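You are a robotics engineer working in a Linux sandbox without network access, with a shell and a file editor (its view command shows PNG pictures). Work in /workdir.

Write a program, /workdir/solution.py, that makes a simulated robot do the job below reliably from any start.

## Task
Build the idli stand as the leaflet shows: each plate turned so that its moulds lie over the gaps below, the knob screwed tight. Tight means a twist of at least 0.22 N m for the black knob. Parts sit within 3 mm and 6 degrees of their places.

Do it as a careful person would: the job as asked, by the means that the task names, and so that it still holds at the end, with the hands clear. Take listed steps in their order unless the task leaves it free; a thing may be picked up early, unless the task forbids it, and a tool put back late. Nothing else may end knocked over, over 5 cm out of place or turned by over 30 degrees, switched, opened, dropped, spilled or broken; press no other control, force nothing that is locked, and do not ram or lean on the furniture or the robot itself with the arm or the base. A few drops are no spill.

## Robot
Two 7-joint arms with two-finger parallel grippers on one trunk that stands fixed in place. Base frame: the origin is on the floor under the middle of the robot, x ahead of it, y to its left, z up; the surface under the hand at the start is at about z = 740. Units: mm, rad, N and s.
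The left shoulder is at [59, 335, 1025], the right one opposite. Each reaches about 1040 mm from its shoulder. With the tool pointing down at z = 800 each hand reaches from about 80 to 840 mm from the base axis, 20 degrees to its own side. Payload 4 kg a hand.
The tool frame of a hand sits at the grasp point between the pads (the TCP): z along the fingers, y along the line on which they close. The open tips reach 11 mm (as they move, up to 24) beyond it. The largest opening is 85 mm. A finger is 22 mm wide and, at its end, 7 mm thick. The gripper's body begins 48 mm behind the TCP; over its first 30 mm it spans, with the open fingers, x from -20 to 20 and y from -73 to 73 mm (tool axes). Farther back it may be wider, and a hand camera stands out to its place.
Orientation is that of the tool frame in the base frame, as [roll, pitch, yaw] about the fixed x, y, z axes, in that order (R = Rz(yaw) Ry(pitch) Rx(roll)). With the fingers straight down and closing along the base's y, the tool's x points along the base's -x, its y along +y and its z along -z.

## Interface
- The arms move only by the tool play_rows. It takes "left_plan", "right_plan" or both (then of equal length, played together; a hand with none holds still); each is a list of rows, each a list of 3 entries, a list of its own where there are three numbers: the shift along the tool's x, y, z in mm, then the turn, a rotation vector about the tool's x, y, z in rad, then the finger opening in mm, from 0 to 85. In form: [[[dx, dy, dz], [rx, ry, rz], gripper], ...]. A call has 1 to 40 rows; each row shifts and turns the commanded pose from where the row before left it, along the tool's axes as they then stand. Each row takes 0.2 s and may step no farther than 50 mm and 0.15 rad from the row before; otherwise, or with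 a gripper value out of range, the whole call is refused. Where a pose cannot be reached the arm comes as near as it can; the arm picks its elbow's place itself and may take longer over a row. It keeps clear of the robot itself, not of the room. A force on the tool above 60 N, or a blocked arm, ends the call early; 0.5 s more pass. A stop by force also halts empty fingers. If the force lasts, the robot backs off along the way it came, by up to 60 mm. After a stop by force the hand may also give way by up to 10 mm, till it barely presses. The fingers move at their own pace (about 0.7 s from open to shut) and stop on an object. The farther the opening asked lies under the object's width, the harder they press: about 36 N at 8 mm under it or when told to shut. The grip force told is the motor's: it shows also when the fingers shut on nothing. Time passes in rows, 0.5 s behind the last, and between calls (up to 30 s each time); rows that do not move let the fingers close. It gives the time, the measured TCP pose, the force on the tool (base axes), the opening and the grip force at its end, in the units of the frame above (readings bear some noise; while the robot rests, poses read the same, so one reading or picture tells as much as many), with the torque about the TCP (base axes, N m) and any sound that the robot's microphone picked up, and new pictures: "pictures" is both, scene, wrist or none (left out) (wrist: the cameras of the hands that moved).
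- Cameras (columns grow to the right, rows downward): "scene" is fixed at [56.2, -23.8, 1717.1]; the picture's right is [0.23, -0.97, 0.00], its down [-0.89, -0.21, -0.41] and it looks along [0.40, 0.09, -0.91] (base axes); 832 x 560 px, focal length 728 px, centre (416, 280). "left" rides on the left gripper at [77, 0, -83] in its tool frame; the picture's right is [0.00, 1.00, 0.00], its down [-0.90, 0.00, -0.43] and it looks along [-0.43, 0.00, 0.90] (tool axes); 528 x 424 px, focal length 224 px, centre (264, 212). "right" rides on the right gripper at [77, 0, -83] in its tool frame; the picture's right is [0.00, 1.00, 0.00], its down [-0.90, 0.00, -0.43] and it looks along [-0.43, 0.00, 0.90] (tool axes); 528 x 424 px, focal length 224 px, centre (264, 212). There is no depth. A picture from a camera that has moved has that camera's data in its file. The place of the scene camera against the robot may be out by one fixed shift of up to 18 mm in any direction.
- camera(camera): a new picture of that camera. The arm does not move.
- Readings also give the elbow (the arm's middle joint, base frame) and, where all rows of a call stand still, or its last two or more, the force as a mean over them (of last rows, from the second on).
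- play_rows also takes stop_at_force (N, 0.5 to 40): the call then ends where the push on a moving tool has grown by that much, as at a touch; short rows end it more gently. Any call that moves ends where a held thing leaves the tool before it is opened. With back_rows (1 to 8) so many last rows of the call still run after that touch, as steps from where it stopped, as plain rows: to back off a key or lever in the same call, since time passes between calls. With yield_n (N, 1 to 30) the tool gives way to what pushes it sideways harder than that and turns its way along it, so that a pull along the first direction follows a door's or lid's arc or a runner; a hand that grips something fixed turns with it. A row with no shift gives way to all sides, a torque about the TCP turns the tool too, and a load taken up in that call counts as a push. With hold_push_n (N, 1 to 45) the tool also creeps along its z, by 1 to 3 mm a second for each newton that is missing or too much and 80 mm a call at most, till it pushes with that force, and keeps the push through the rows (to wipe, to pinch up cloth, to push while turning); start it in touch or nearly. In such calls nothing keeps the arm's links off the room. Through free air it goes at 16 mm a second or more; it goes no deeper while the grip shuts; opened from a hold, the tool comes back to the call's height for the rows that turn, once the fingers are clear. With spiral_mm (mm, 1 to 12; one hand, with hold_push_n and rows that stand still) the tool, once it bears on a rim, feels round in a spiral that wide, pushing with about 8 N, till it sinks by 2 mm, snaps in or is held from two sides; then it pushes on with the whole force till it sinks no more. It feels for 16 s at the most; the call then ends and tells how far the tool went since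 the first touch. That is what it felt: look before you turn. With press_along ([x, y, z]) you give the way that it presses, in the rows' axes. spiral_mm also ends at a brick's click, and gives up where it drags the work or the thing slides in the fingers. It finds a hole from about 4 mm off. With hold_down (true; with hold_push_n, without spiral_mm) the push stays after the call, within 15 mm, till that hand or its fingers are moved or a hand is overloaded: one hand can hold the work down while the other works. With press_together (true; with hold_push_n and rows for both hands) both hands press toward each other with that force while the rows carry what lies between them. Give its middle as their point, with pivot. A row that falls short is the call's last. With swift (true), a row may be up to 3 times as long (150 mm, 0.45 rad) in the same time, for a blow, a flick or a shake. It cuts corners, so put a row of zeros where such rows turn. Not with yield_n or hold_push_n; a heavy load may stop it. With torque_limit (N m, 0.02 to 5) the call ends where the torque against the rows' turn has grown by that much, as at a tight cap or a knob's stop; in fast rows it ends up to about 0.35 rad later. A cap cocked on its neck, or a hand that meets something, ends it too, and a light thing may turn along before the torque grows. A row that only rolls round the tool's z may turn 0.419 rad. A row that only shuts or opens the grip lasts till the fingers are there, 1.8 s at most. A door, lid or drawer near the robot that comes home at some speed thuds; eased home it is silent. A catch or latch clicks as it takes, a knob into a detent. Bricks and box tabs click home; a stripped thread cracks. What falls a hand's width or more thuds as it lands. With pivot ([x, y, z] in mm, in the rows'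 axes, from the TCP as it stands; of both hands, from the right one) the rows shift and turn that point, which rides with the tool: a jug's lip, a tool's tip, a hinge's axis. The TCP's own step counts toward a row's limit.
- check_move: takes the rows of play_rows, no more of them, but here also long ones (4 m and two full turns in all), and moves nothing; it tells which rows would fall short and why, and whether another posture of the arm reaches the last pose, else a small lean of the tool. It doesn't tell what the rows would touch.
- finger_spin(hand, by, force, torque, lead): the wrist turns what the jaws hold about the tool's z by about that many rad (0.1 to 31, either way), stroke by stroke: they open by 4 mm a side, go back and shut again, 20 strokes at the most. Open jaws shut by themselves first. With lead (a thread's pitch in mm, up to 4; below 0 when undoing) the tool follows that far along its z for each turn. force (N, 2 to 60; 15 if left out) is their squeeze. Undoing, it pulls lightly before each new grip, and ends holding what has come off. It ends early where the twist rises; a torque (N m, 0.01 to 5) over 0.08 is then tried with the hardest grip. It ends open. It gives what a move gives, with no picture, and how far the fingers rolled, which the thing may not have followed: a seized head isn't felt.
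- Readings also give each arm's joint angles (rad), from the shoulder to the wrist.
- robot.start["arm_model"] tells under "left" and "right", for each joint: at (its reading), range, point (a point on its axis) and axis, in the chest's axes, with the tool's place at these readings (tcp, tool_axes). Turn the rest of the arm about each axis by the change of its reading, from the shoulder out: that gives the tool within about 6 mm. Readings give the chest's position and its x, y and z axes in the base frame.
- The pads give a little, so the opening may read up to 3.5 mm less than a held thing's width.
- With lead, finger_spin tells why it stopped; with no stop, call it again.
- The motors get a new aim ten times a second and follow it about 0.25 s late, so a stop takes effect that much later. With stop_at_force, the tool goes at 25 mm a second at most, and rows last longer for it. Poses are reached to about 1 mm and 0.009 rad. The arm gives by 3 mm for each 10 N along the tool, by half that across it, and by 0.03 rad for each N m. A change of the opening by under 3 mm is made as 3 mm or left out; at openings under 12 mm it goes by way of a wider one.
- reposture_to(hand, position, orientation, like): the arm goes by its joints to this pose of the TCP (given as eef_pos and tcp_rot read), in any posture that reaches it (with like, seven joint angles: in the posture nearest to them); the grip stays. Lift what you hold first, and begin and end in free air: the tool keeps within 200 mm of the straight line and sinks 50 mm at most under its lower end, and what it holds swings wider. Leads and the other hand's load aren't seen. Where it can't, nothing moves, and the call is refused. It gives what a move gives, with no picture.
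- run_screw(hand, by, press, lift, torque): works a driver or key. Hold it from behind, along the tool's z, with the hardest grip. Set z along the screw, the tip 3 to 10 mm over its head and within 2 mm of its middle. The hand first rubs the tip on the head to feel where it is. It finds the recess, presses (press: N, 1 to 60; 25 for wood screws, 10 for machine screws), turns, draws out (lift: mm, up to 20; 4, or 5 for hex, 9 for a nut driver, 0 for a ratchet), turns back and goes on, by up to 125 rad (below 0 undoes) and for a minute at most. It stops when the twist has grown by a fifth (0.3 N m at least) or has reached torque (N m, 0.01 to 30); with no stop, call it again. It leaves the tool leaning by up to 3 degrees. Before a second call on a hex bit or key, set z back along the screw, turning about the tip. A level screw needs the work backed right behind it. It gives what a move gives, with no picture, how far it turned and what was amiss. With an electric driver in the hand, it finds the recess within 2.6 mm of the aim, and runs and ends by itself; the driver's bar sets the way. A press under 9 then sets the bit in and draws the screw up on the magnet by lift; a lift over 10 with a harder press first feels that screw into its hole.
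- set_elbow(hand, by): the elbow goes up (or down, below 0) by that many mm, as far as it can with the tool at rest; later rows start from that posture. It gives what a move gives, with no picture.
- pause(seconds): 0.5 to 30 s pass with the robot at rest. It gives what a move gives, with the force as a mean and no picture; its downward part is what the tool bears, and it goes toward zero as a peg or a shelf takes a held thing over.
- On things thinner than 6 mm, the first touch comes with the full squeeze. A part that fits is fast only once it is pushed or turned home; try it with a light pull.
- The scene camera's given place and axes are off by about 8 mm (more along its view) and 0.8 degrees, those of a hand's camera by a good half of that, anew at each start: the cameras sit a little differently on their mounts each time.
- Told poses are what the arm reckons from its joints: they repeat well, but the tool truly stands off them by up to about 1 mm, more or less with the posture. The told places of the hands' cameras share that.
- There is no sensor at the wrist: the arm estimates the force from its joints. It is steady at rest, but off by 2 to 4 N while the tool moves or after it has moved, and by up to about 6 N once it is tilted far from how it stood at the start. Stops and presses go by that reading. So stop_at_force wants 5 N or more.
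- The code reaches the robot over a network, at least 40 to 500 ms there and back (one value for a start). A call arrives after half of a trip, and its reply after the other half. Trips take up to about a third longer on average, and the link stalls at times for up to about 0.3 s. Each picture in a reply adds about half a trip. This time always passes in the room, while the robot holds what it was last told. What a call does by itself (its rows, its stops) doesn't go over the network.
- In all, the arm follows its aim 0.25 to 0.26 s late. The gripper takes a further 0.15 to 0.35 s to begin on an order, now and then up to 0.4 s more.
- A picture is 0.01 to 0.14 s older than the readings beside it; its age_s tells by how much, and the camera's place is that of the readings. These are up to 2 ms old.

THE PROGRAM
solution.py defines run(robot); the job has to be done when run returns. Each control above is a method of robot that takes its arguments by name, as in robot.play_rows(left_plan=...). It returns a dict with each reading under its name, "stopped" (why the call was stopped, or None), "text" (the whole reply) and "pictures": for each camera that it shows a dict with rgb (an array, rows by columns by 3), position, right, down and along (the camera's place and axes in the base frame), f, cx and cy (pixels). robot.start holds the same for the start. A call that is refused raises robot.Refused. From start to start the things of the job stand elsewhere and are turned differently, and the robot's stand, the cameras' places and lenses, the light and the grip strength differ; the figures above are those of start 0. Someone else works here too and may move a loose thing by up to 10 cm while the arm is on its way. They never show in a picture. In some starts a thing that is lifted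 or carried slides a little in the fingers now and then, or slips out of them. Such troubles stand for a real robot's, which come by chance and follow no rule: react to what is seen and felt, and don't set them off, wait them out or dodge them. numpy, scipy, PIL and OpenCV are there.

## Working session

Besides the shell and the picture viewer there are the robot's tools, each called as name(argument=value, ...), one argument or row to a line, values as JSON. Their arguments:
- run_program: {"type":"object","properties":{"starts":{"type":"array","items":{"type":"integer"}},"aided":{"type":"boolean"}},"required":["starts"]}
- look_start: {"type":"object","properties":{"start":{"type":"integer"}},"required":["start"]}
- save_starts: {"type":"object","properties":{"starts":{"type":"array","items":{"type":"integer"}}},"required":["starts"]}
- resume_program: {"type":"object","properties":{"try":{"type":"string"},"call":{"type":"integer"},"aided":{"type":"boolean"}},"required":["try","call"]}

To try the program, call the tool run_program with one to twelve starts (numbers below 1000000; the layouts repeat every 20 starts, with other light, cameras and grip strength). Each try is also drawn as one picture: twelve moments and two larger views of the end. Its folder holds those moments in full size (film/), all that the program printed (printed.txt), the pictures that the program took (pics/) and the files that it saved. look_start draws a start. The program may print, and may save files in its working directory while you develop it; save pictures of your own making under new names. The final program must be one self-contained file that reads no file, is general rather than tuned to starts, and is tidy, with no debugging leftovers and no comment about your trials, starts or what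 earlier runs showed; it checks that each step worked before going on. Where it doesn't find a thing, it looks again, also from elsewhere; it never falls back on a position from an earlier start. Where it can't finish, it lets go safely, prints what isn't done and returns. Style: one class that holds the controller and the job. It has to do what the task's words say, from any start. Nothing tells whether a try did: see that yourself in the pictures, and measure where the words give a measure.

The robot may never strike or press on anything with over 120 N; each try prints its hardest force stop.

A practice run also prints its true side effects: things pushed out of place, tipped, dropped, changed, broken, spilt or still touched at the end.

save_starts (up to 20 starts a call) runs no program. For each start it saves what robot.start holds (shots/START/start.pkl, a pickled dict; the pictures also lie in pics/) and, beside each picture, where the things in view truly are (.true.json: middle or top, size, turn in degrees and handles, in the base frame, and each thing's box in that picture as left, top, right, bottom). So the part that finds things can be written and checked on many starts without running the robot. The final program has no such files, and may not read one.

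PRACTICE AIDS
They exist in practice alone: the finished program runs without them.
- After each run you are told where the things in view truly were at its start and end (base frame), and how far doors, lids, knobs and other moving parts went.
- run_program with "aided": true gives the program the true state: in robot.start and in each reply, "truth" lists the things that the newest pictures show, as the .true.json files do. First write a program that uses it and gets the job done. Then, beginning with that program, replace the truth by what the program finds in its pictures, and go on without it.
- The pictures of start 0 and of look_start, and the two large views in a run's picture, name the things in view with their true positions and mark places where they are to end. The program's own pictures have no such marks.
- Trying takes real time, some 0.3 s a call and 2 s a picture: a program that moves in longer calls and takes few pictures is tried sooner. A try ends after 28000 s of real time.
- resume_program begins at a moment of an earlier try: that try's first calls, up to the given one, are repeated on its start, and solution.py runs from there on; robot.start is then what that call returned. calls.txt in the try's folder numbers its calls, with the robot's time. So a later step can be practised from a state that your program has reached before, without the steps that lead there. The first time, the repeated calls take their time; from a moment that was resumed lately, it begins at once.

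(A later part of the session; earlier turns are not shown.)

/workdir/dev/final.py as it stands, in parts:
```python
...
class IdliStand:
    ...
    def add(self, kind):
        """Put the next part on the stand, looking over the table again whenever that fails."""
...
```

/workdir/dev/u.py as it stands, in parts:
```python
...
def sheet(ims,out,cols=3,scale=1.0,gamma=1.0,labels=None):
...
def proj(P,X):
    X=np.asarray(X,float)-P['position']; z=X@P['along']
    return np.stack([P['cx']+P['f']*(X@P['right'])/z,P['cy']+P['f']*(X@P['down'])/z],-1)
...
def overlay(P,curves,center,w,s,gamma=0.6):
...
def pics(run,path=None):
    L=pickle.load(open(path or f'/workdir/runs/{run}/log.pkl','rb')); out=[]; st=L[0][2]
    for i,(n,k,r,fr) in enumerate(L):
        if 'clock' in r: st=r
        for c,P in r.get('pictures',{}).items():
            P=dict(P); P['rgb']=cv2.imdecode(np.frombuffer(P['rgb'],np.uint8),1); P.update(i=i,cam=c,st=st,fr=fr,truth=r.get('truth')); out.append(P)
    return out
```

```bash
cd /workdir/dev; sed -n 331,800p p_job.py
```

```text
    def free_spots(self, kind):
        """A few places on the bare table, clear of the stand, that both arms reach well."""
        spots, room = MAP[::10, ::10].reshape(-1, 2), self.room[::10, ::10].ravel()
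        for other, places in self.loose.items():
            for place in places:
                room = np.minimum(room, np.linalg.norm(spots - place[:2], axis=1) - PARTS[other].radius)
        room = (room - PARTS[kind].radius) * (np.linalg.norm(spots - self.top[:2], axis=1) > 180)
        costs = np.linalg.norm(spots - [430, 0], axis=1) + 12 * np.maximum(40 - room, 0)
        costs[room < 10] = np.inf
        goals = []
        while len(goals) < 3 and np.isfinite(costs.min()):
            spot = spots[costs.argmin()]
            goals.append((np.r_[spot, self.table], None))
            costs[np.linalg.norm(spots - spot, axis=1) < 60] = np.inf
        return goals

    # ---------------------------------------------------------------------------------- handling

    def pick(self, plan):
        """Take the part, looking at it on the way down.  False if it is not there, moves or is missed."""
        hand, kind, part = plan.hand, plan.kind, PARTS[plan.kind]
        self.use(hand)
        self.opening[hand] = part.width + OPEN_BY
        place, views = plan.place, []
        slack = LOOSE if kind == "plate" else LYING if askew(place) else RESTING
        for height in (110, part.height - part.tips + 10, 0):
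            pose = grasp_pose(kind, place, fitting_yaw(kind, place, plan.grasp[3]), plan.lean, self.table)
            if not views:
                arrived = self.travel(hand, raised(pose, height))
            elif height:
                arrived = self.move(hand, raised(pose, height), step=25)
            else:
                in_hand = (place[:3] - pose[:3]) @ tool_axes(*pose[3:])
                arrived = (self.move(hand, raised(pose, 4), step=5, stop_at_force=7)
                           and self.bring(hand, in_hand, place[:3], step=2, stop_at_force=7))
            views.append(self.look(hand))
            seen = locate(views[-1], kind, place, 10, slack, sure=0.3)
            if not arrived or seen is None or (len(views) > 1 and np.linalg.norm((seen - place)[:2]) > 4):
                return False
            place = refine(views, kind, seen, LEVEL if len(views) > 1 and slack is RESTING else slack)
        self.grip(hand, 0)
        seen = locate(self.look(hand), kind, place, 4, slack, sure=0.25)
        if seen is None or not self.holds(hand, kind):
            self.grip(hand, part.width + OPEN_BY)
            return False
        self.loose[kind] = [other for other in self.loose[kind] if other is not plan.listed]
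        self.held = SimpleNamespace(hand=hand, kind=kind, lean=plan.lean, origin=seen, origin_yaw=pose[3])
        self.note_hold(seen)
        return True

    def note_hold(self, place):
        """Keep where the held part is against the tool."""
        tcp, axes = self.measured(self.held.hand)
        self.held.point = axes.T @ (place[:3] - tcp)
        self.held.axes = axes.T @ placed(np.eye(3), np.r_[0, 0, 0, place[3:]]).T

    def held_place(self):
        tcp, axes = self.measured(self.held.hand)
        return place_from(tcp + axes @ self.held.point, axes @ self.held.axes)

    def lift(self):
        """Lift the held part above the rod, drawing a plate out from under the others first."""
        away = (self.held.origin - self.top)[:2]
        out = 170 - np.linalg.norm(away)
        if self.held.kind == "plate" and out > 0:
            self.shift_by(self.held.hand, np.r_[away / np.linalg.norm(away), 0.6] * min(out, 50), step=10)
        return self.rise(self.held.hand) and self.holds(self.held.hand, self.held.kind)

    def check_hold(self, view, allowed):
        """Measure the part's place in the fingers anew.  False if it is gone, askew or has slid more than allowed."""
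        kind, place = self.held.kind, self.held_place()
        slid = drop_of(view, kind, place)
        if slid is None or not self.holds(self.held.hand, kind):
            return False
        place[2] -= slid if slid > 3 or kind == "plate" else 0
        if kind == "plate":
            place = locate(view, kind, place, 4, LOOSE, sure=0.25)
            if place is None:
                return False
        self.note_hold(place)
        return slid <= allowed and not askew(place)

    def lower(self, level, step):
        """Lower the held part's underside to a level.  False if it meets something on the way."""
        drop = self.held_place()[2] - level
        return drop <= 0 or self.shift_by(self.held.hand, [0, 0, -drop], step=step, stop_at_force=6)

    def let_go(self):
        self.grip(self.held.hand, PARTS[self.held.kind].width + OPEN_BY)
        hand, self.held = self.held.hand, None
        self.rise(hand)

    def put_down(self, point, yaw):
        """Set the held part upright on the table.  False if it is lost or does not get down there."""
        held, down = self.held, False
        if self.holds(held.hand, held.kind):
            self.travel(held.hand, pose_for(point + [0, 0, 40], held.point, yaw, held.lean))
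        if self.holds(held.hand, held.kind):
            down = self.lower(self.table + 9, 5) and not self.lower(self.table - 9, 1)
            self.loose[held.kind].append(np.r_[point[:2], self.table, self.held_place()[3], 0, 0])
        self.let_go()
        return down

    def put_back(self):
        self.put_down(np.r_[self.held.origin[:2], self.table], self.held.origin_yaw)

    def move_aside(self, kind, places):
        """Try to set one of the parts upright at a free place.  False if no hand can get at it."""
        plan = self.plan(kind, places, self.free_spots(kind))
        if plan is None:
            return False
        done = self.pick(plan)
        if done:
            self.lift()
            done = self.put_down(plan.point, plan.end[3])
        if not done:
            self.survey()
        return True

    def tidy(self, before_plate):
        """Stand up the parts that have fallen, and move away those that a plate would hem in."""
        for _ in range(TRIES):
            untidy = ((kind, place) for kind, places in self.loose.items() for place in places
                      if askew(place) or (before_plate and self.hemmed_in(kind, place)))
            if not any(self.move_aside(kind, [place]) for kind, place in untidy):
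                return

    # ---------------------------------------------------------------------------------- building

    def line_up(self, plan):
        """Carry the held part to just above the rod, a plate turned as it must lie.  False if that fails."""
        hand, kind, held = plan.hand, plan.kind, self.held
        tip, yaw = self.table + ROD - PARTS[kind].under, plan.end[3]
        if not (self.lift() and self.check_hold(self.look(hand), 3 if kind == "plate" else 10)
                and self.travel(hand, pose_for(np.r_[self.top[:2], tip + 28], held.point, yaw, plan.lean))):
            return False
        view = self.look(hand)
        if not self.check_hold(view, 10) or not (kind == "plate" or self.see_stand(view)):
            return False
        turned = self.seat_for(kind)[1]
        if turned is not None:
            yaw += wrap(turned - self.held_place()[3], np.pi / 2)
        return self.move(hand, pose_for(np.r_[self.top[:2], tip + 12], held.point, yaw, plan.lean))

    def thread(self):
        """Lead the held part down the rod till it is felt to rest on its seat.  False if it does not get there."""
        hand, kind = self.held.hand, self.held.kind
        tip, seat = self.table + ROD - PARTS[kind].under, self.seat_for(kind)[0]
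        for peck in range(PECKS):
            over = np.r_[seat[:2], tip + 4] + 0.8 * np.sqrt(peck) * heading(2.4 * peck)
            self.bring(hand, self.held.point, over, step=5)
            if self.lower(max(tip - 20, seat[2] + 5), 2):
                for _ in range(3):
                    if not self.holds(hand, kind) or self.lower(seat[2] + 5, 5):
                        break
                if not self.holds(hand, kind) or self.lower(seat[2] - 12, 1):
                    return False
            level = self.held_place()[2]
            if not self.holds(hand, kind) or level < seat[2] - 7:
                return False
            if level < min((seat[2] + tip) / 2, seat[2] + 12):
                return True
            self.shift_by(hand, [0, 0, max(tip - level, 0) + 4], step=8)
            if not self.check_hold(self.look(hand), 10):
                return False
        return False

    def fell_onto_rod(self, plan):
        """Whether a part that has left the hand over the rod is felt on its seat."""
        hand, hold, seat = plan.hand, holding_point(plan.kind, plan.lean), self.seat_for(plan.kind)[0]
        if np.linalg.norm((self.point_of(hand, hold) - seat)[:2]) > 30:
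            return False
        pose, there = pose_for(seat + [0, 0, 2], hold, plan.end[3], plan.lean), False
        if self.travel(hand, self.above(pose)) and self.move(hand, pose, step=6, stop_at_force=10):
            self.grip(hand, 0)
            there = self.holds(hand, plan.kind)
            self.grip(hand, PARTS[plan.kind].width + OPEN_BY)
        self.rise(hand)
        return there

    def settle_plate(self, plan):
        """See that the plate just put on has its moulds over the gaps below, and turn it if it has not."""
        turned = None if self.to_do.count("plate") == STEPS.count("plate") - 1 else self.top[3] + PLATE_TURN
        self.top = np.r_[self.top[:2], plan.point[2], plan.place[3] + plan.end[3] - plan.grasp[3], 0, 0]
        for _ in range(TRIES):
            if not self.see_stand(self.look(plan.hand)):
                self.survey()
            off = 0 if turned is None else wrap(turned - self.top[3], np.pi / 2)
            if abs(off) < 0.05:
                return
            if self.pick(SimpleNamespace(**{**vars(plan), "place": self.top, "grasp": plan.end})):
                yaw = self.aim[plan.hand][3] + off
                self.move(plan.hand, pose_for(self.held_place()[:3], self.held.point, yaw, plan.lean))
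                self.let_go()
            self.rise(plan.hand)
        raise RuntimeError("a plate does not lie with its moulds over the gaps below")

    def put_on(self, plan):
        """Take a part and put it on the stand.  False if it did not get there."""
        kind, part = plan.kind, PARTS[plan.kind]
        if kind == "plate":
            self.use(plan.hand)
            self.travel(plan.hand, self.above(plan.end))
            if not self.see_stand(self.look(plan.hand)):
                return False
        if not self.pick(plan):
            return False
        if self.line_up(plan) and self.thread():
            self.let_go()
        else:
            self.put_back()
            if not self.fell_onto_rod(plan):
                return False
        self.to_do.pop(0)
        if kind != "knob":
            self.seat += part.height - part.under
        if kind == "plate":
            self.settle_plate(plan)
        return True

    def add(self, kind):
        """Put the next part on the stand, looking over the table again whenever that fails."""
        for _ in range(TRIES):
            if not self.loose[kind]:
                self.survey()
            self.tidy(before_plate=kind == "plate")
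            plan = self.plan(kind, [place for place in self.loose[kind] if not askew(place)], [self.seat_for(kind)])
            if plan is not None:
                if self.put_on(plan):
                    return
                self.survey()
            elif self.working:
                self.park(self.working)
            elif not self.move_aside(kind, self.loose[kind]):
                raise RuntimeError("no hand can get at the " + kind)
        raise RuntimeError("the %s did not go onto the rod" % kind)

    # ---------------------------------------------------------------------------------- screwing

    def plan_strokes(self):
        """The hand, its lean, its first yaw and the stroke with which the knob is best turned."""
        point, options = self.seat_for("knob")[0], []
        for hand in HANDS:
            for lean, stroke in STROKES:
                hold, yaws = holding_point("knob", lean), SIDE[hand] * np.arange(0.4, 4.0, 0.2) + stroke / 2
                paths = [[pose_for(point + [0, 0, up], hold, yaw - share * stroke, lean)
                          for up, share in ((45, 0), (0, 0), (0, 0.33), (0, 0.67), (0, 1))] for yaw in yaws]
                rooms = np.array([min(clearance(pose, 50, self.clutter) for pose in path) for path in paths])
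                costs = (self.strains(hand, paths) + 5 / (rooms + 1) + abs(lean) + 0.03 * np.abs(yaws - stroke / 2)
                         + 0.1 * (hand != self.working))
                options += [SimpleNamespace(cost=cost, hand=hand, lean=lean, yaw=yaw, stroke=stroke, hold=hold,
                                            aside=np.zeros(2)) for cost, yaw in zip(costs, yaws)]
        return min(options, key=lambda option: option.cost)

    def open_round_knob(self, plan, height):
        """Bring the open hand to the start of a stroke, for a knob so high over its seat."""
        point = np.r_[self.top[:2] + plan.aside, self.table + self.seat + height]
        self.move(plan.hand, pose_for(point, plan.hold, plan.yaw, plan.lean))
        before = self.top[:2]
        self.see_stand(self.look(plan.hand))
        # A hand that turns beside the rod's axis walks the stand along, by twice its error each half turn.
        plan.aside = np.clip(plan.aside - (self.top[:2] - before) / 2, -3, 3)
        self.bring(plan.hand, plan.hold, np.r_[self.top[:2] + plan.aside, point[2]])

    def take_knob(self, plan, height, push):
        """Grip the knob and push down on it by so much of the arm's give, so that the stand does not turn along."""
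        hand = plan.hand
        self.open_round_knob(plan, height)
        self.grip(hand, 0)
        if not self.holds(hand, "knob"):
            raise RuntimeError("the knob is not on the rod")
        before = np.array(self.state[hand + "_ft_force"])
        self.shift_by(hand, [0, 0, -push], step=4)
        for _ in range(2):
            sideways = (self.state[hand + "_ft_force"] - before) * [1, 1, 0]
            if np.linalg.norm(sideways) > 3:
                self.shift_by(hand, 0.3 * sideways)

    def turn_knob(self, plan, by):
        """Turn the hand clockwise about the knob.  Gives the twist that it then reads."""
        aim = self.aim[plan.hand]
        axis, turns = aim[:3] + self.aim_axes[plan.hand] @ plan.hold, np.linspace(0, by, int(by / 0.12) + 2)[1:]
        self.move(plan.hand, *[pose_for(axis, plan.hold, aim[3] - turn, aim[4]) for turn in turns])
        return self.state[plan.hand + "_ft_torque"][2]

    def release_knob(self, hand):
        self.shift_by(hand, self.measured(hand)[0] - self.aim[hand][:3], step=4)
        self.grip(hand, PARTS["knob"].width + OPEN_BY)

    def view_knob(self, plan):
        """Hover over the knob and look at it and the stand.  Gives its height over its seat, or None."""
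        for _ in range(3):
            before = self.top
            self.use(plan.hand)
            self.opening[plan.hand] = PARTS["knob"].width + OPEN_BY
            self.travel(plan.hand, pose_for(self.seat_for("knob")[0] + [0, 0, 45], plan.hold, plan.yaw, plan.lean))
            view = self.look(plan.hand)
            if not self.see_stand(view):
                self.survey()
            elif np.linalg.norm((self.top - before)[:2]) < 10:
                drop = drop_of(view, "knob", np.r_[self.top[:2], self.table + self.seat, 0, 0, 0])
                return None if drop is None else -drop
        raise RuntimeError("the stand is not seen")

    def tighten_knob(self, plan):
        """Turn the knob on in small steps till it is firm, or the grip has long done its most.  Gives the twist."""
        steps, most, strained = round(plan.stroke / KNOB_STEP), 0.0, 0.0
        self.open_round_knob(plan, 0)
        zero = np.mean([self.turn_knob(plan, KNOB_STEP) for _ in range(steps)])
        for _ in np.arange(0, 10 * np.pi, plan.stroke):
            self.take_knob(plan, 0, 19)
            twists = []
            while len(twists) < steps and most < FIRM:
                twists.append(self.turn_knob(plan, KNOB_STEP) - zero)
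                most = max(most, sum(twists[-READINGS:]) / READINGS)
            self.release_knob(plan.hand)
            strained += plan.stroke * (np.mean(twists) > TIGHT / 2)
            if most >= FIRM or strained > 3.9 * np.pi:
                break
        return most

    def screw_knob(self):
        """Run the knob down to its seat in whole strokes, and tighten it."""
        plan = self.plan_strokes()
        self.view_knob(plan)
        for turns in np.arange(0, THREAD, plan.stroke / (2 * np.pi)):
            self.take_knob(plan, THREAD - turns, 3)
            self.turn_knob(plan, plan.stroke)
            self.release_knob(plan.hand)
        twist = self.tighten_knob(plan)
        height = self.view_knob(plan)
        if twist < TIGHT:
            raise RuntimeError("the knob takes a twist of only %.2f N m" % twist)
        if height is not None and height > 4:
            raise RuntimeError("the knob is tight but not down on the washer")
        return twist

    # --------------------------------------------------------------------------------------- job

    def build(self):
        """Do the job.  Gives the twist with which the knob was tightened."""
        for hand in HANDS:
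            self.park(hand)
        for hand in HANDS:
            self.mount[hand] = rough_mount(self.overview(hand, SURVEY_SPOTS[0]), self.table)
        self.survey()
        self.table = np.mean([self.calibrate(hand) for hand in HANDS[::-1]])
        self.survey()
        while self.to_do:
            self.add(self.to_do[0])
        return self.screw_knob()

    def run(self):
        try:
            print("The idli stand is built and its knob is tight, at about %.2f N m." % self.build())
        except (RuntimeError, self.robot.Refused) as trouble:
            print("Not finished: %s.  Still to do: %s." % (trouble, ", ".join(self.to_do + ["tighten the knob"])))
            if self.held:
                self.put_back()
            elif self.working and not self.opening[self.working]:
                self.release_knob(self.working)
        if self.working:
            self.park(self.working)


def run(robot):
    IdliStand(robot).run()
```

```bash
cd /workdir/dev; cat p_dbg.py x_fall.py; cat u.py; cat ly.py; cat lg.py
```

```text
# ---- development wrapper
import pickle as _pk, sys as _sys, time as _tm
class _Log:
    def __init__(s, robot):
        s._r = robot; s.Refused = robot.Refused; s.start = robot.start; s.log = [('start', {}, s._pack(robot.start), [])]
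    def _pack(s, r):
        r = dict(r); r['pictures'] = {k: dict(v, rgb=cv2.imencode('.png', v['rgb'])[1].tobytes()) for k, v in (r.get('pictures') or {}).items()}
        return r
    def __getattr__(s, n):
        f = getattr(s._r, n)
        def call(**k):
            fr = _sys._getframe(1); st = []
            while fr and fr.f_code.co_name != 'run':
                if fr.f_code.co_name not in ('_w', '<genexpr>'): st.append(fr.f_code.co_name)
                fr = fr.f_back
            r = f(**k); s.log.append((n, k, s._pack(r), st[::-1])); return r
        return call
def _spy(name, after, before=lambda s, *a, **k: None):
    old = getattr(IdliStand, name)
    def _w(s, *a, **k):
        b = before(s, *a, **k); r = old(s, *a, **k); t = after(s, r, b, *a, **k)
        if t is not None: print(name, *t)
        return r
    setattr(IdliStand, name, _w)
_r = lambda x, n=1: np.round(np.asarray(x, float), n).tolist()
_spy('calibrate', lambda s, r, b, h: (h, _r(r), _r(s.mount[h], 5)))
_spy('read_table', lambda s, r, b, v, th: (th, bool(r), None if s.top is None else _r(s.top[:2], 0), {k: [_r(p[:2], 0) + ([_r(p[2], 0), _r(np.linalg.norm(p[4:]), 2)] if askew(p) else []) for p in P] for k, P in s.loose.items()}))
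_spy('pick', lambda s, r, b, p: (r, p.kind, p.hand, _r(p.place[:2], 0), p.lean, _r(p.grasp[3:], 2), _r(p.end[3], 2), _r(p.room), _r(s.held.origin, 3) if r else ''))
_spy('check_hold', lambda s, r, b, v, al: (r, s.held.kind, _r(s.held_place()[:3] - b[:3]), _r(s.held_place()[4:], 3)), lambda s, *a: s.held_place())
_spy('thread', lambda s, r, b: (r, s.held.kind, _r(s.held_place()[2] - s.seat_for(s.held.kind)[0][2]), 'pecks', sum(1 for l in s.robot.log[b:] if l[2].get('stopped')) - 1), lambda s: len(s.robot.log))
_spy('settle_plate', lambda s, r, b, *a: (_r(np.degrees(wrap(s.top[3] - b - np.pi / 4, np.pi / 2))) if s.to_do.count('plate') < 3 else 0.0,), lambda s, *a: s.top[3])
_spy('put_down', lambda s, r, b, p, y: (r, _r(p, 0)))
_spy('turn_knob', lambda s, r, b, p, by: (_r(by, 2), r, s.state[p.hand + '_ft_force'][2], _r(s.top[:2], 1), _r(np.degrees(s.top[3]), 0), _r(p.aside)))
_spy('view_knob', lambda s, r, b, *a: (r, _r(s.top[:2], 0), _r(np.degrees(s.top[3]), 0)))
_run = run
def run(robot):
    w = _Log(robot)
    import builtins
    out = []; real = builtins.print
    def pr(*a):
        out.append('%d ' % (len(w.log) - 1) + ' '.join(map(str, a)))
    globals()['print'] = pr
    try: _run(w)
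    finally:
        _pk.dump(w.log, open('log.pkl', 'wb')); open('notes.txt', 'w').write('\n'.join(out) + '\n'); real(out[-1])

# ---- practice harness: lets parts fall during their first lift
_lift = IdliStand.lift
def lift(self):
    if not hasattr(self, 'rng'): self.rng = np.random.default_rng(int(abs(self.robot.start['left_eef_pos'][0]) * 10)); self.did = 0
    hand, kind = self.held.hand, self.held.kind
    if self.did < 4 and not askew(self.held.origin) and self.rng.uniform() < (0.6 if kind == 'sleeve' else 0.3):
        self.did += 1
        away = (self.held.origin - self.top)[:2]
        out = 170 - np.linalg.norm(away)
        if kind == "plate" and out > 0:
            self.shift_by(hand, np.r_[away / np.linalg.norm(away), 0.6] * min(out, 50), step=10)
        up = self.rng.uniform(70, 200); tilt = self.rng.uniform(0.3, 0.6) if kind == 'sleeve' else self.rng.uniform(0, 0.15)
        self.shift_by(hand, [0, 0, up], step=25)
        self.move(hand, pose_for(self.held_place()[:3], self.held.point, self.aim[hand][3], self.aim[hand][4] - tilt))
        print('X fall', kind, round(up), round(tilt, 2), _r(self.held_place()[:2], 0))
        self.grip(hand, PARTS[kind].width + 12); self.robot.pause(seconds=1); self.grip(hand, 0)
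        return False
    return _lift(self)
IdliStand.lift = lift
import pickle,numpy as np,cv2
from PIL import Image,ImageDraw
def load(run): return pickle.load(open(f'/workdir/runs/{run}/log.pkl','rb'))
def sheet(ims,out,cols=3,scale=1.0,gamma=1.0,labels=None):
    o=[]
    for k,i in enumerate(ims):
        if gamma!=1: i=(255*(i/255.)**gamma).astype(np.uint8)
        i=Image.fromarray(np.ascontiguousarray(i)); i=i.resize((int(i.width*scale),int(i.height*scale)),Image.BICUBIC).convert('RGB')
        if labels: ImageDraw.Draw(i).text((3,3),str(labels[k]),fill=(255,255,0))
        o.append(i)
    w=max(i.width for i in o);h=max(i.height for i in o); rows=(len(o)+cols-1)//cols
    im=Image.new('RGB',(w*cols,h*rows))
    for k,i in enumerate(o): im.paste(i,((k%cols)*w,(k//cols)*h))
    im.save(out)
def ray(P,u,v):
    d=P['along']+P['right']*(u-P['cx'])/P['f']+P['down']*(v-P['cy'])/P['f']; return d
def hit(P,u,v,ax,val):
    d=ray(P,u,v); return P['position']+d*(val-P['position'][ax])/d[ax]
def proj(P,X):
    X=np.asarray(X,float)-P['position']; z=X@P['along']
    return np.stack([P['cx']+P['f']*(X@P['right'])/z,P['cy']+P['f']*(X@P['down'])/z],-1)
from scipy.spatial.transform import Rotation as Rot
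from scipy import ndimage as ni
from scipy.optimize import least_squares
def cal(P,e):
    A=np.c_[P['right'],P['down'],P['along']]; B=A@Rot.from_rotvec(e[3:6]).as_matrix()
    Q=dict(P); Q['position']=P['position']+A@e[:3]; Q['right'],Q['down'],Q['along']=B.T
    return Q
def circ(c,r,n=72,a=None):
    if a is None: a=np.arange(n)*2*np.pi/n
    return np.c_[c[0]+r*np.cos(a),c[1]+r*np.sin(a),np.full(len(a),c[2])]
def overlay(P,curves,center,w,s,gamma=0.6):
    x,y=np.round(proj(P,center)).astype(int)
    im=cv2.copyMakeBorder(P['rgb'],300,300,300,300,0)[y-w+300:y+w+300,x-w+300:x+w+300]
    im=(255*(im/255.)**gamma).astype(np.uint8)
    im=cv2.resize(im,None,fx=s,fy=s,interpolation=cv2.INTER_CUBIC)
    for C in curves:
        for p in (proj(P,C)-[x-w,y-w])*s-.5:
            cv2.circle(im,tuple(int(round(v)) for v in p),1,(255,255,0),-1)
    return im
def pics(run,path=None):
    L=pickle.load(open(path or f'/workdir/runs/{run}/log.pkl','rb')); out=[]; st=L[0][2]
    for i,(n,k,r,fr) in enumerate(L):
        if 'clock' in r: st=r
        for c,P in r.get('pictures',{}).items():
            P=dict(P); P['rgb']=cv2.imdecode(np.frombuffer(P['rgb'],np.uint8),1); P.update(i=i,cam=c,st=st,fr=fr,truth=r.get('truth')); out.append(P)
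    return out
import sys; from u import *
ims=[];lab=[]
for s in (0,2,9,10,12,14,16,17):
    P=pics('026_start%d'%s); seen={}
    for p in P:
        for t in p['truth'] or []:
            if 'sleeve' in t['name'] and t.get('tilt',0)>45 and t['centre'][2]>730:
                c=np.array(t['centre']); u=proj(p,c); key=(int(c[0]//15),int(c[1]//15))
                if not(20<u[0]<508 and 20<u[1]<404): continue
                ph='pick' in p['fr']
                if seen.get((key,ph),0)>=(3 if ph else 2): continue
                seen[key,ph]=seen.get((key,ph),0)+1
                d=np.linalg.norm(c-p['position']); w=int(224*32/d)
                im=overlay(p,[],c,w,1,gamma=0.8); ims.append(cv2.resize(im,(150,150),interpolation=cv2.INTER_CUBIC)); lab.append('%d:%d d%d'%(s,p['i'],d))
print(len(ims)); sheet(ims[:60],'o.png',cols=10,labels=lab)
import sys; from u import *
np.set_printoptions(suppress=True,linewidth=220,precision=1)
def dump(run,a,b,names=None):
    last="right"
    L=load(run)
    for i in range(a,min(b,len(L))):
        n,k,r,fr=L[i]
        if n=='camera':
            T=r.get('truth') or []
            T=T if isinstance(T,list) else T.get('things',[])
            print(i,'cam','/'.join(fr[1:]),[(t['name'][:9],t['centre'],t.get('yaw'),t.get('tilt')) for t in T if names and any(x in t['name'] for x in names)]); continue
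        h='left' if 'left_plan' in k or k.get('hand')=='left' else 'right' if 'right_plan' in k or k.get('hand')=='right' else last
        last=h; o={x:v for x,v in k.items() if x in('stop_at_force','torque_limit')}
        print(i,round(r['clock']),n[:5],h[0],'/'.join(fr[-3:]),len(k.get(h+'_plan',[])),np.array(r[h+'_eef_pos']),np.array(r[h+'_ft_force']),'T%.2f'%r[h+'_ft_torque'][2],r[h+'_finger_gap'],r[h+'_grasp_force'],(r['stopped'] or '')[:50])
if __name__=='__main__': 
    last='right'; dump(sys.argv[1],int(sys.argv[2]),int(sys.argv[3]),sys.argv[4:])
```

```bash
cd /workdir/dev; cat so.py; ls ../runs | sed 's/_start.*//' | sort | uniq -c; for r in 012 013 014 015 016 017 018 019 020 021 022 023 027; do python so.py $r 2>/dev/null; done | head -80
```

```text
import sys,glob,os; from u import *
for d in sorted(glob.glob('/workdir/runs/0*')):
    run=os.path.basename(d)
    if len(sys.argv)>1 and not any(run.startswith(a) for a in sys.argv[1:]): continue
    try: L=load(run)
    except Exception: continue
    held={}; n_g=0
    if len(L[0])!=4: continue
    for i,(n,k,r,fr) in enumerate(L):
        if 'clock' not in r or i==0: continue
        for h in ('left','right'):
            g=r.get(h+'_finger_gap'); p=k.get(h+'_plan')
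            if p and p[-1][2]>1 and h in held: del held[h]
            elif p and p[-1][2]<1 and h not in held and g>12: held[h]=(g,r['clock'],np.array(r[h+'_eef_pos']),i); n_g+=1
            elif h in held and held[h][0] and (g<held[h][0]-4 or 'left the' in (r.get('text') or '')):
                g0,t0,p0,i0=held[h]; print(run,i,'grip#',n_g,'w %.0f'%g0,'dt %.0f'%(r['clock']-t0),'d',(np.array(r[h+'_eef_pos'])-p0).round(),'/'.join(fr[-4:]),'|',(r.get('stopped') or '')[:110]); held[h]=(0,0,0,0)
      1 002
      1 003
      1 004
      1 005
      1 006
      6 007
      1 008
      1 009
      1 010
      6 011
     12 012
      5 013
      1 014
      6 015
      1 016
      1 017
      1 018
      1 019
      8 022
      6 023
      5 024
      4 025
      8 026
     12 027
012_start13 129 grip# 2 w 20 dt 3 d [-0. -0. 92.] thread/rise/shift_by/move | stopped in row 4 (left hand): the held thing left the tool; the commanded pose is now the measured one
012_start13 454 grip# 12 w 24 dt 3 d [ -1.  -1. 140.] thread/rise/shift_by/move | stopped in row 7 (right hand): the held thing left the tool; the commanded pose is now the measured one
015_start1 394 grip# 11 w 20 dt 4 d [-0.  0. 75.] lift/rise/shift_by/move | stopped in row 4 (left hand): the held thing left the tool; the commanded pose is now the measured one
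015_start13 333 grip# 9 w 25 dt 4 d [ -0.  -0. 210.] lift/rise/shift_by/move | stopped in row 9 (right hand): the held thing left the tool; the commanded pose is now the measured one
022_start1 237 grip# 6 w 20 dt 4 d [ 0.  0. 91.] lift/rise/shift_by/move | stopped in row 4 (left hand): the held thing left the tool; the commanded pose is now the measured one
023_start1 343 grip# 8 w 20 dt 86 d [-125.  216.  128.] thread/lower/shift_by/move | stopped in row 3 (right hand): the force on the tool changed by as much as was asked; the commanded pose now l
023_start3 106 grip# 1 w 18 dt 3 d [ -1.   0. 187.] lift/rise/shift_by/move | stopped in row 9 (left hand): the held thing left the tool; the commanded pose is now the measured one
023_start39 320 grip# 8 w 20 dt 3 d [-0.  0. 80.] lift/rise/shift_by/move | stopped in row 4 (left hand): the held thing left the tool; the commanded pose is now the measured one
```

```bash
cd /workdir/dev; cat k5.py; for s in 40 41 42 43 44 45 46 49 50 52 53 57; do python k5.py 027_start$s | grep grip; done
```

```text
import sys; from u import *
np.set_printoptions(suppress=True,linewidth=250,precision=2)
for run in sys.argv[1:]:
    L=load(run); rows=[]; tot=0; last=None; off=None; zero=[]; first=None
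    for i,(n,k,r,fr) in enumerate(L):
        if 'screw_knob' not in fr and '_screw' not in fr: continue
        T=r.get('truth') or []
        kn=[t for t in T if 'black kno' in t['name']]; st=[t for t in T if 'stand foot' in t['name']]
        pl=sorted([t for t in T if 'plate' in t['name']],key=lambda t:t['centre'][2])
        sy=None
        if st: sy=st[0]['yaw']; off=sy-pl[0]['yaw'] if pl and pl[0]['centre'][2]<780 else off
        elif pl and pl[0]['centre'][2]<780: sy=pl[0]['yaw']+(off or 0)
        if kn and sy is not None:
            rel=kn[0]['yaw']-sy
            if last is not None: tot+=(last-rel+60)%360-60
            else: first=kn[0]['centre'][2]
            last=rel
        if 'turn_knob' in fr and 'tighten_knob' in fr:
            h='left' if 'left_plan' in k else 'right'
            if k[h+'_plan'][0][2]>1: zero.append(r[h+'_ft_torque'][2])
            else: rows.append((tot-2160,r[h+'_ft_torque'][2],r[h+'_ft_force'][2],sy if sy is not None else np.nan,r[h+'_grasp_force'],np.hypot(*r[h+'_ft_force'][:2])))
    R=np.array(rows); z=np.mean(zero)
    print(run,'grip %.0f'%R[:,4].mean(),'end %.0f'%(tot-2160),'zero %.2f sd %.2f'%(z,np.std(zero)),'z0',first)
    print(' ang',R[:,0].astype(int)); print(' tq ',((R[:,1]-z)*100).astype(int)); print(' P  ',R[:,2].astype(int)); print(' sy ',R[:,3]); print(' Fxy',R[:,5].astype(int))
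027_start40 grip 26 end 65 zero -0.11 sd 0.06 z0 915.0
027_start41 grip 42 end 47 zero 0.03 sd 0.07 z0 915.0
027_start42 grip 39 end 42 zero -0.09 sd 0.07 z0 915.0
027_start43 grip 28 end 57 zero 0.06 sd 0.06 z0 915.0
027_start44 grip 26 end 30 zero -0.11 sd 0.09 z0 915.0
027_start45 grip 32 end 66 zero 0.04 sd 0.09 z0 915.0
027_start46 grip 41 end 48 zero -0.09 sd 0.08 z0 915.0
027_start49 grip 22 end 35 zero 0.03 sd 0.09 z0 915.0
027_start50 grip 44 end 42 zero -0.12 sd 0.06 z0 915.0
027_start52 grip 30 end 32 zero 0.21 sd 0.09 z0 915.0
027_start53 grip 21 end 40 zero -0.04 sd 0.09 z0 915.0
027_start57 grip 25 end 83 zero 0.24 sd 0.07 z0 915.0
```

```bash
cd /workdir/dev; for s in 0 2 9 10 12 14 16 17; do echo == $s; grep -n "X fall\|Not fin\|built" ../runs/026_start$s/notes.txt; done; python - <<'E'
from u import *
for s in (0,2,9,10,12,14,16,17):
    P=pics('026_start%d'%s); seen=set()
    for p in P:
        for t in p['truth'] or []:
            if t.get('tilt',0)>20 and t['centre'][2]<790 and 'plate' not in t['name']:
                key=(t['name'],round(t['centre'][0]/8),round(t['centre'][1]/8))
                if key not in seen: seen.add(key); print(s,p['i'],{k:t[k] for k in t if k not in('box',)})
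E
```

```text
== 0
24:236 X fall plate 77 0.12 [532.0, -213.0]
33:303 X fall sleeve 155 0.43 [341.0, -10.0]
51:452 Not finished: the next sleeve is nowhere to be seen.  Still to do: sleeve, plate, washer, knob, tighten the knob.
== 2
8:128 X fall sleeve 122 0.52 [402.0, -117.0]
13:182 X fall sleeve 194 0.54 [504.0, 135.0]
22:265 X fall knob 143 0.14 [571.0, 76.0]
42:498 X fall sleeve 134 0.49 [273.0, -82.0]
52:630 Not finished: no hand can get at the sleeve.  Still to do: sleeve, plate, sleeve, plate, sleeve, plate, washer, knob, tighten the knob.
== 9
15:163 X fall sleeve 128 0.44 [271.0, 8.0]
24:267 X fall sleeve 134 0.46 [282.0, 64.0]
29:322 X fall sleeve 82 0.32 [264.0, -75.0]
33:361 Not finished: the next sleeve is nowhere to be seen.  Still to do: sleeve, plate, sleeve, plate, sleeve, plate, washer, knob, tighten the knob.
== 10
14:178 X fall plate 86 0.03 [526.0, 328.0]
23:245 X fall sleeve 71 0.56 [266.0, 75.0]
28:302 X fall sleeve 108 0.37 [328.0, 79.0]
50:538 Not finished: no hand can get at the sleeve.  Still to do: sleeve, plate, sleeve, plate, washer, knob, tighten the knob.
== 12
6:107 X fall sleeve 113 0.43 [395.0, 19.0]
20:224 X fall sleeve 83 0.47 [275.0, 11.0]
29:311 X fall plate 112 0.08 [522.0, 88.0]
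34:369 X fall plate 194 0.0 [518.0, 86.0]
43:440 Not finished: no hand can get at the sleeve.  Still to do: sleeve, plate, sleeve, plate, washer, knob, tighten the knob.
== 14
21:219 X fall sleeve 197 0.58 [634.0, 177.0]
26:276 X fall plate 191 0.15 [390.0, -143.0]
31:332 X fall plate 113 0.03 [388.0, -134.0]
36:389 X fall plate 105 0.07 [387.0, -133.0]
54:522 Not finished: no hand can get at the sleeve.  Still to do: sleeve, plate, washer, knob, tighten the knob.
== 16
6:107 X fall sleeve 75 0.44 [391.0, 44.0]
15:195 X fall plate 86 0.12 [403.0, 249.0]
23:296 X fall plate 187 0.14 [466.0, 244.0]
32:408 X fall plate 172 0.02 [458.0, 250.0]
68:713 Not finished: the next sleeve is nowhere to be seen.  Still to do: sleeve, plate, washer, knob, tighten the knob.
== 17
8:145 X fall sleeve 113 0.43 [515.0, -139.0]
25:356 X fall sleeve 77 0.42 [426.0, -142.0]
58:801 X fall knob 116 0.04 [633.0, -192.0]
89:1232 Not finished: too many attempts have failed.  Still to do: plate, sleeve, plate, sleeve, plate, sleeve, plate, washer, knob, tighten the knob.
0 311 {'name': 'spacer sleeve', 'centre': [263.0, 3.0, 748.0], 'size': [18.0, 18.0, 22.0], 'yaw': -107.0, 'tilt': 90, 'foot_top_z': [737.0, 760.0]}
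2 136 {'name': 'spacer sleeve', 'centre': [482.0, 28.0, 748.0], 'size': [18.0, 18.0, 22.0], 'yaw': 152.0, 'tilt': 90, 'foot_top_z': [737.0, 760.0]}
2 190 {'name': 'spacer sleeve', 'centre': [492.0, 147.0, 748.0], 'size': [18.0, 18.0, 22.0], 'yaw': -7.0, 'tilt': 90, 'foot_top_z': [737.0, 760.0]}
2 273 {'name': 'black knob', 'centre': [595.0, -149.0, 755.0], 'size': [34.0, 34.0, 31.0], 'yaw': -72.0, 'tilt': 180, 'foot_top_z': [740.0, 771.0]}
9 171 {'name': 'spacer sleeve', 'centre': [347.0, 281.0, 8.0], 'size': [18.0, 18.0, 22.0], 'yaw': 65.0, 'tilt': 90, 'foot_top_z': [-3.0, 20.0]}
9 275 {'name': 'spacer sleeve', 'centre': [153.0, 102.0, 748.0], 'size': [18.0, 18.0, 22.0], 'yaw': 83.0, 'tilt': 90, 'foot_top_z': [737.0, 760.0]}
9 330 {'name': 'spacer sleeve', 'centre': [318.0, 31.0, 748.0], 'size': [18.0, 18.0, 22.0], 'yaw': 98.0, 'tilt': 90, 'foot_top_z': [737.0, 760.0]}
10 253 {'name': 'spacer sleeve', 'centre': [318.0, 46.0, 748.0], 'size': [18.0, 18.0, 22.0], 'yaw': -124.0, 'tilt': 90, 'foot_top_z': [737.0, 760.0]}
10 310 {'name': 'spacer sleeve', 'centre': [361.0, -45.0, 748.0], 'size': [18.0, 18.0, 22.0], 'yaw': 85.0, 'tilt': 90, 'foot_top_z': [737.0, 760.0]}
12 115 {'name': 'spacer sleeve', 'centre': [116.0, 357.0, 8.0], 'size': [18.0, 18.0, 22.0], 'yaw': 64.0, 'tilt': 90, 'foot_top_z': [-3.0, 20.0]}
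12 232 {'name': 'spacer sleeve', 'centre': [260.0, 63.0, 748.0], 'size': [18.0, 18.0, 22.0], 'yaw': 135.0, 'tilt': 90, 'foot_top_z': [737.0, 760.0]}
14 227 {'name': 'spacer sleeve', 'centre': [501.0, 222.0, 748.0], 'size': [18.0, 18.0, 22.0], 'yaw': 142.0, 'tilt': 90, 'foot_top_z': [737.0, 760.0]}
16 115 {'name': 'spacer sleeve', 'centre': [326.0, 164.0, 748.0], 'size': [18.0, 18.0, 22.0], 'yaw': 90.0, 'tilt': 90, 'foot_top_z': [737.0, 760.0]}
17 153 {'name': 'spacer sleeve', 'centre': [384.0, -27.0, 748.0], 'size': [18.0, 18.0, 22.0], 'yaw': -127.0, 'tilt': 90, 'foot_top_z': [737.0, 760.0]}
17 364 {'name': 'spacer sleeve', 'centre': [440.0, -130.0, 748.0], 'size': [18.0, 18.0, 22.0], 'yaw': -63.0, 'tilt': 90, 'foot_top_z': [737.0, 760.0]}
17 809 {'name': 'black knob', 'centre': [645.0, -291.0, 754.0], 'size': [34.0, 34.0, 31.0], 'yaw': -66.0, 'tilt': 67, 'foot_top_z': [727.0, 781.0]}
```

```bash
cd /workdir/dev; python ly.py; cat ../shots/0/*scene*.true.json 2>/dev/null | head -c 3000; ls ../shots/0 ../shots/0/pics
```

```text
51
../shots/0:
pics
start.pkl

../shots/0/pics:
000_left.json
000_left.png
000_left.true.json
000_right.json
000_right.png
000_right.true.json
000_scene.json
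000_scene.png
000_scene.true.json
```

View /workdir/dev/o.png

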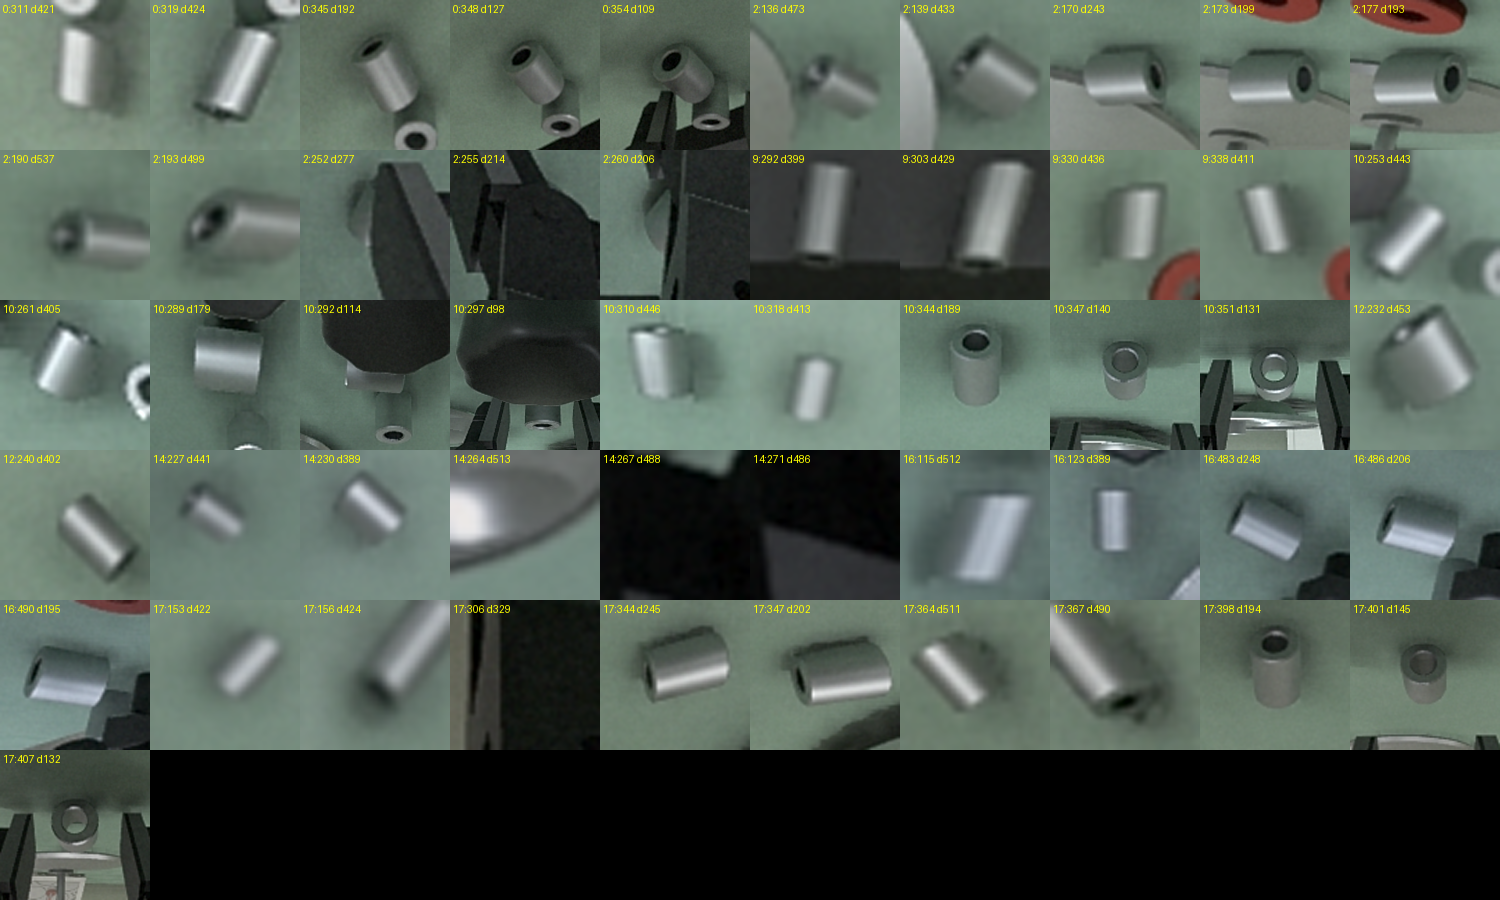

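View /workdir/start0/pics/000_scene.png

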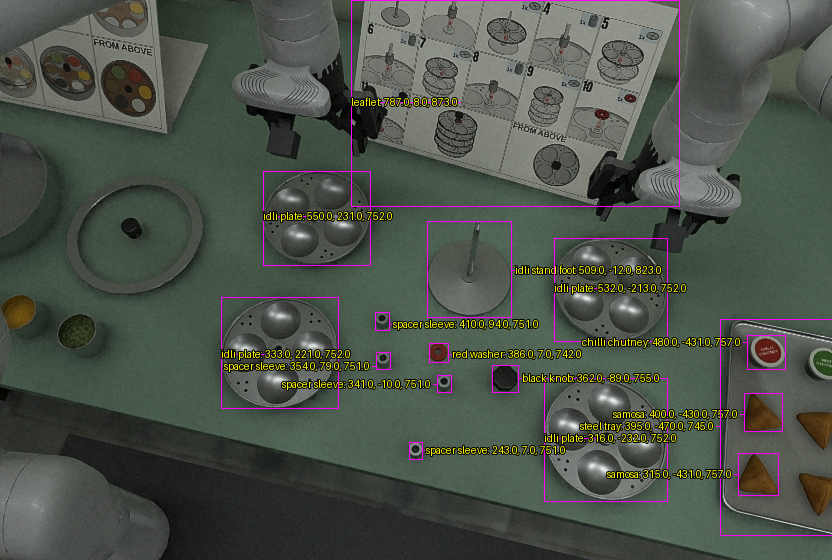

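```bash
cd /workdir/dev; python - <<'E'
from u import *
ims=[];lab=[]
for s in (2,17):
    P=pics('026_start%d'%s); n=0
    for p in P:
        for t in p['truth'] or []:
            if 'black kn' in t['name'] and t.get('tilt',0)>45 and t['centre'][2]>730:
                c=np.array(t['centre']); u=proj(p,c)
                if not(20<u[0]<508 and 20<u[1]<404): continue
                d=np.linalg.norm(c-p['position']); 
                if d>300 and n>=5: continue
                if d>300: n+=1
                w=int(224*36/d)
                im=overlay(p,[],c,w,1,gamma=0.55); ims.append(cv2.resize(im,(180,180),interpolation=cv2.INTER_CUBIC)); lab.append('%d:%d d%d'%(s,p['i'],d))
    print(len(ims))
sheet(ims[:24]+ims[-16:],'o.png',cols=8,labels=lab[:24]+lab[-16:])
E
cat sim2.py | head -80
```

```text
15
20
exec(open('sim.py').read().split("if __name__")[0])
rng=np.random.default_rng(0); ok=[]
for s in range(20):
    J=setup(s)
    for k,p0 in enumerate(list(J.loose['sleeve'])[:2]):
        a=rng.uniform(0,6.28); p=np.r_[p0[:2],749,0,np.pi/2*np.cos(a),np.pi/2*np.sin(a)]; J.loose['sleeve'][k]=p
        r=J.plan('sleeve',[p],J.free_spots('sleeve'))
        q=np.r_[p[:3]+22*axis_of(p),0,-p[4:]]; J.loose['sleeve'][k]=q; r2=J.plan('sleeve',[q],J.free_spots('sleeve'))
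        J.loose['sleeve'][k]=p0
        f=lambda r:None if r is None else (r.hand[0],r.lean,round(r.grasp[3],1),round(J.strains(r.hand,[path(J,r)])[0],2))
        print(s,p[:2],f(r),f(r2))
```

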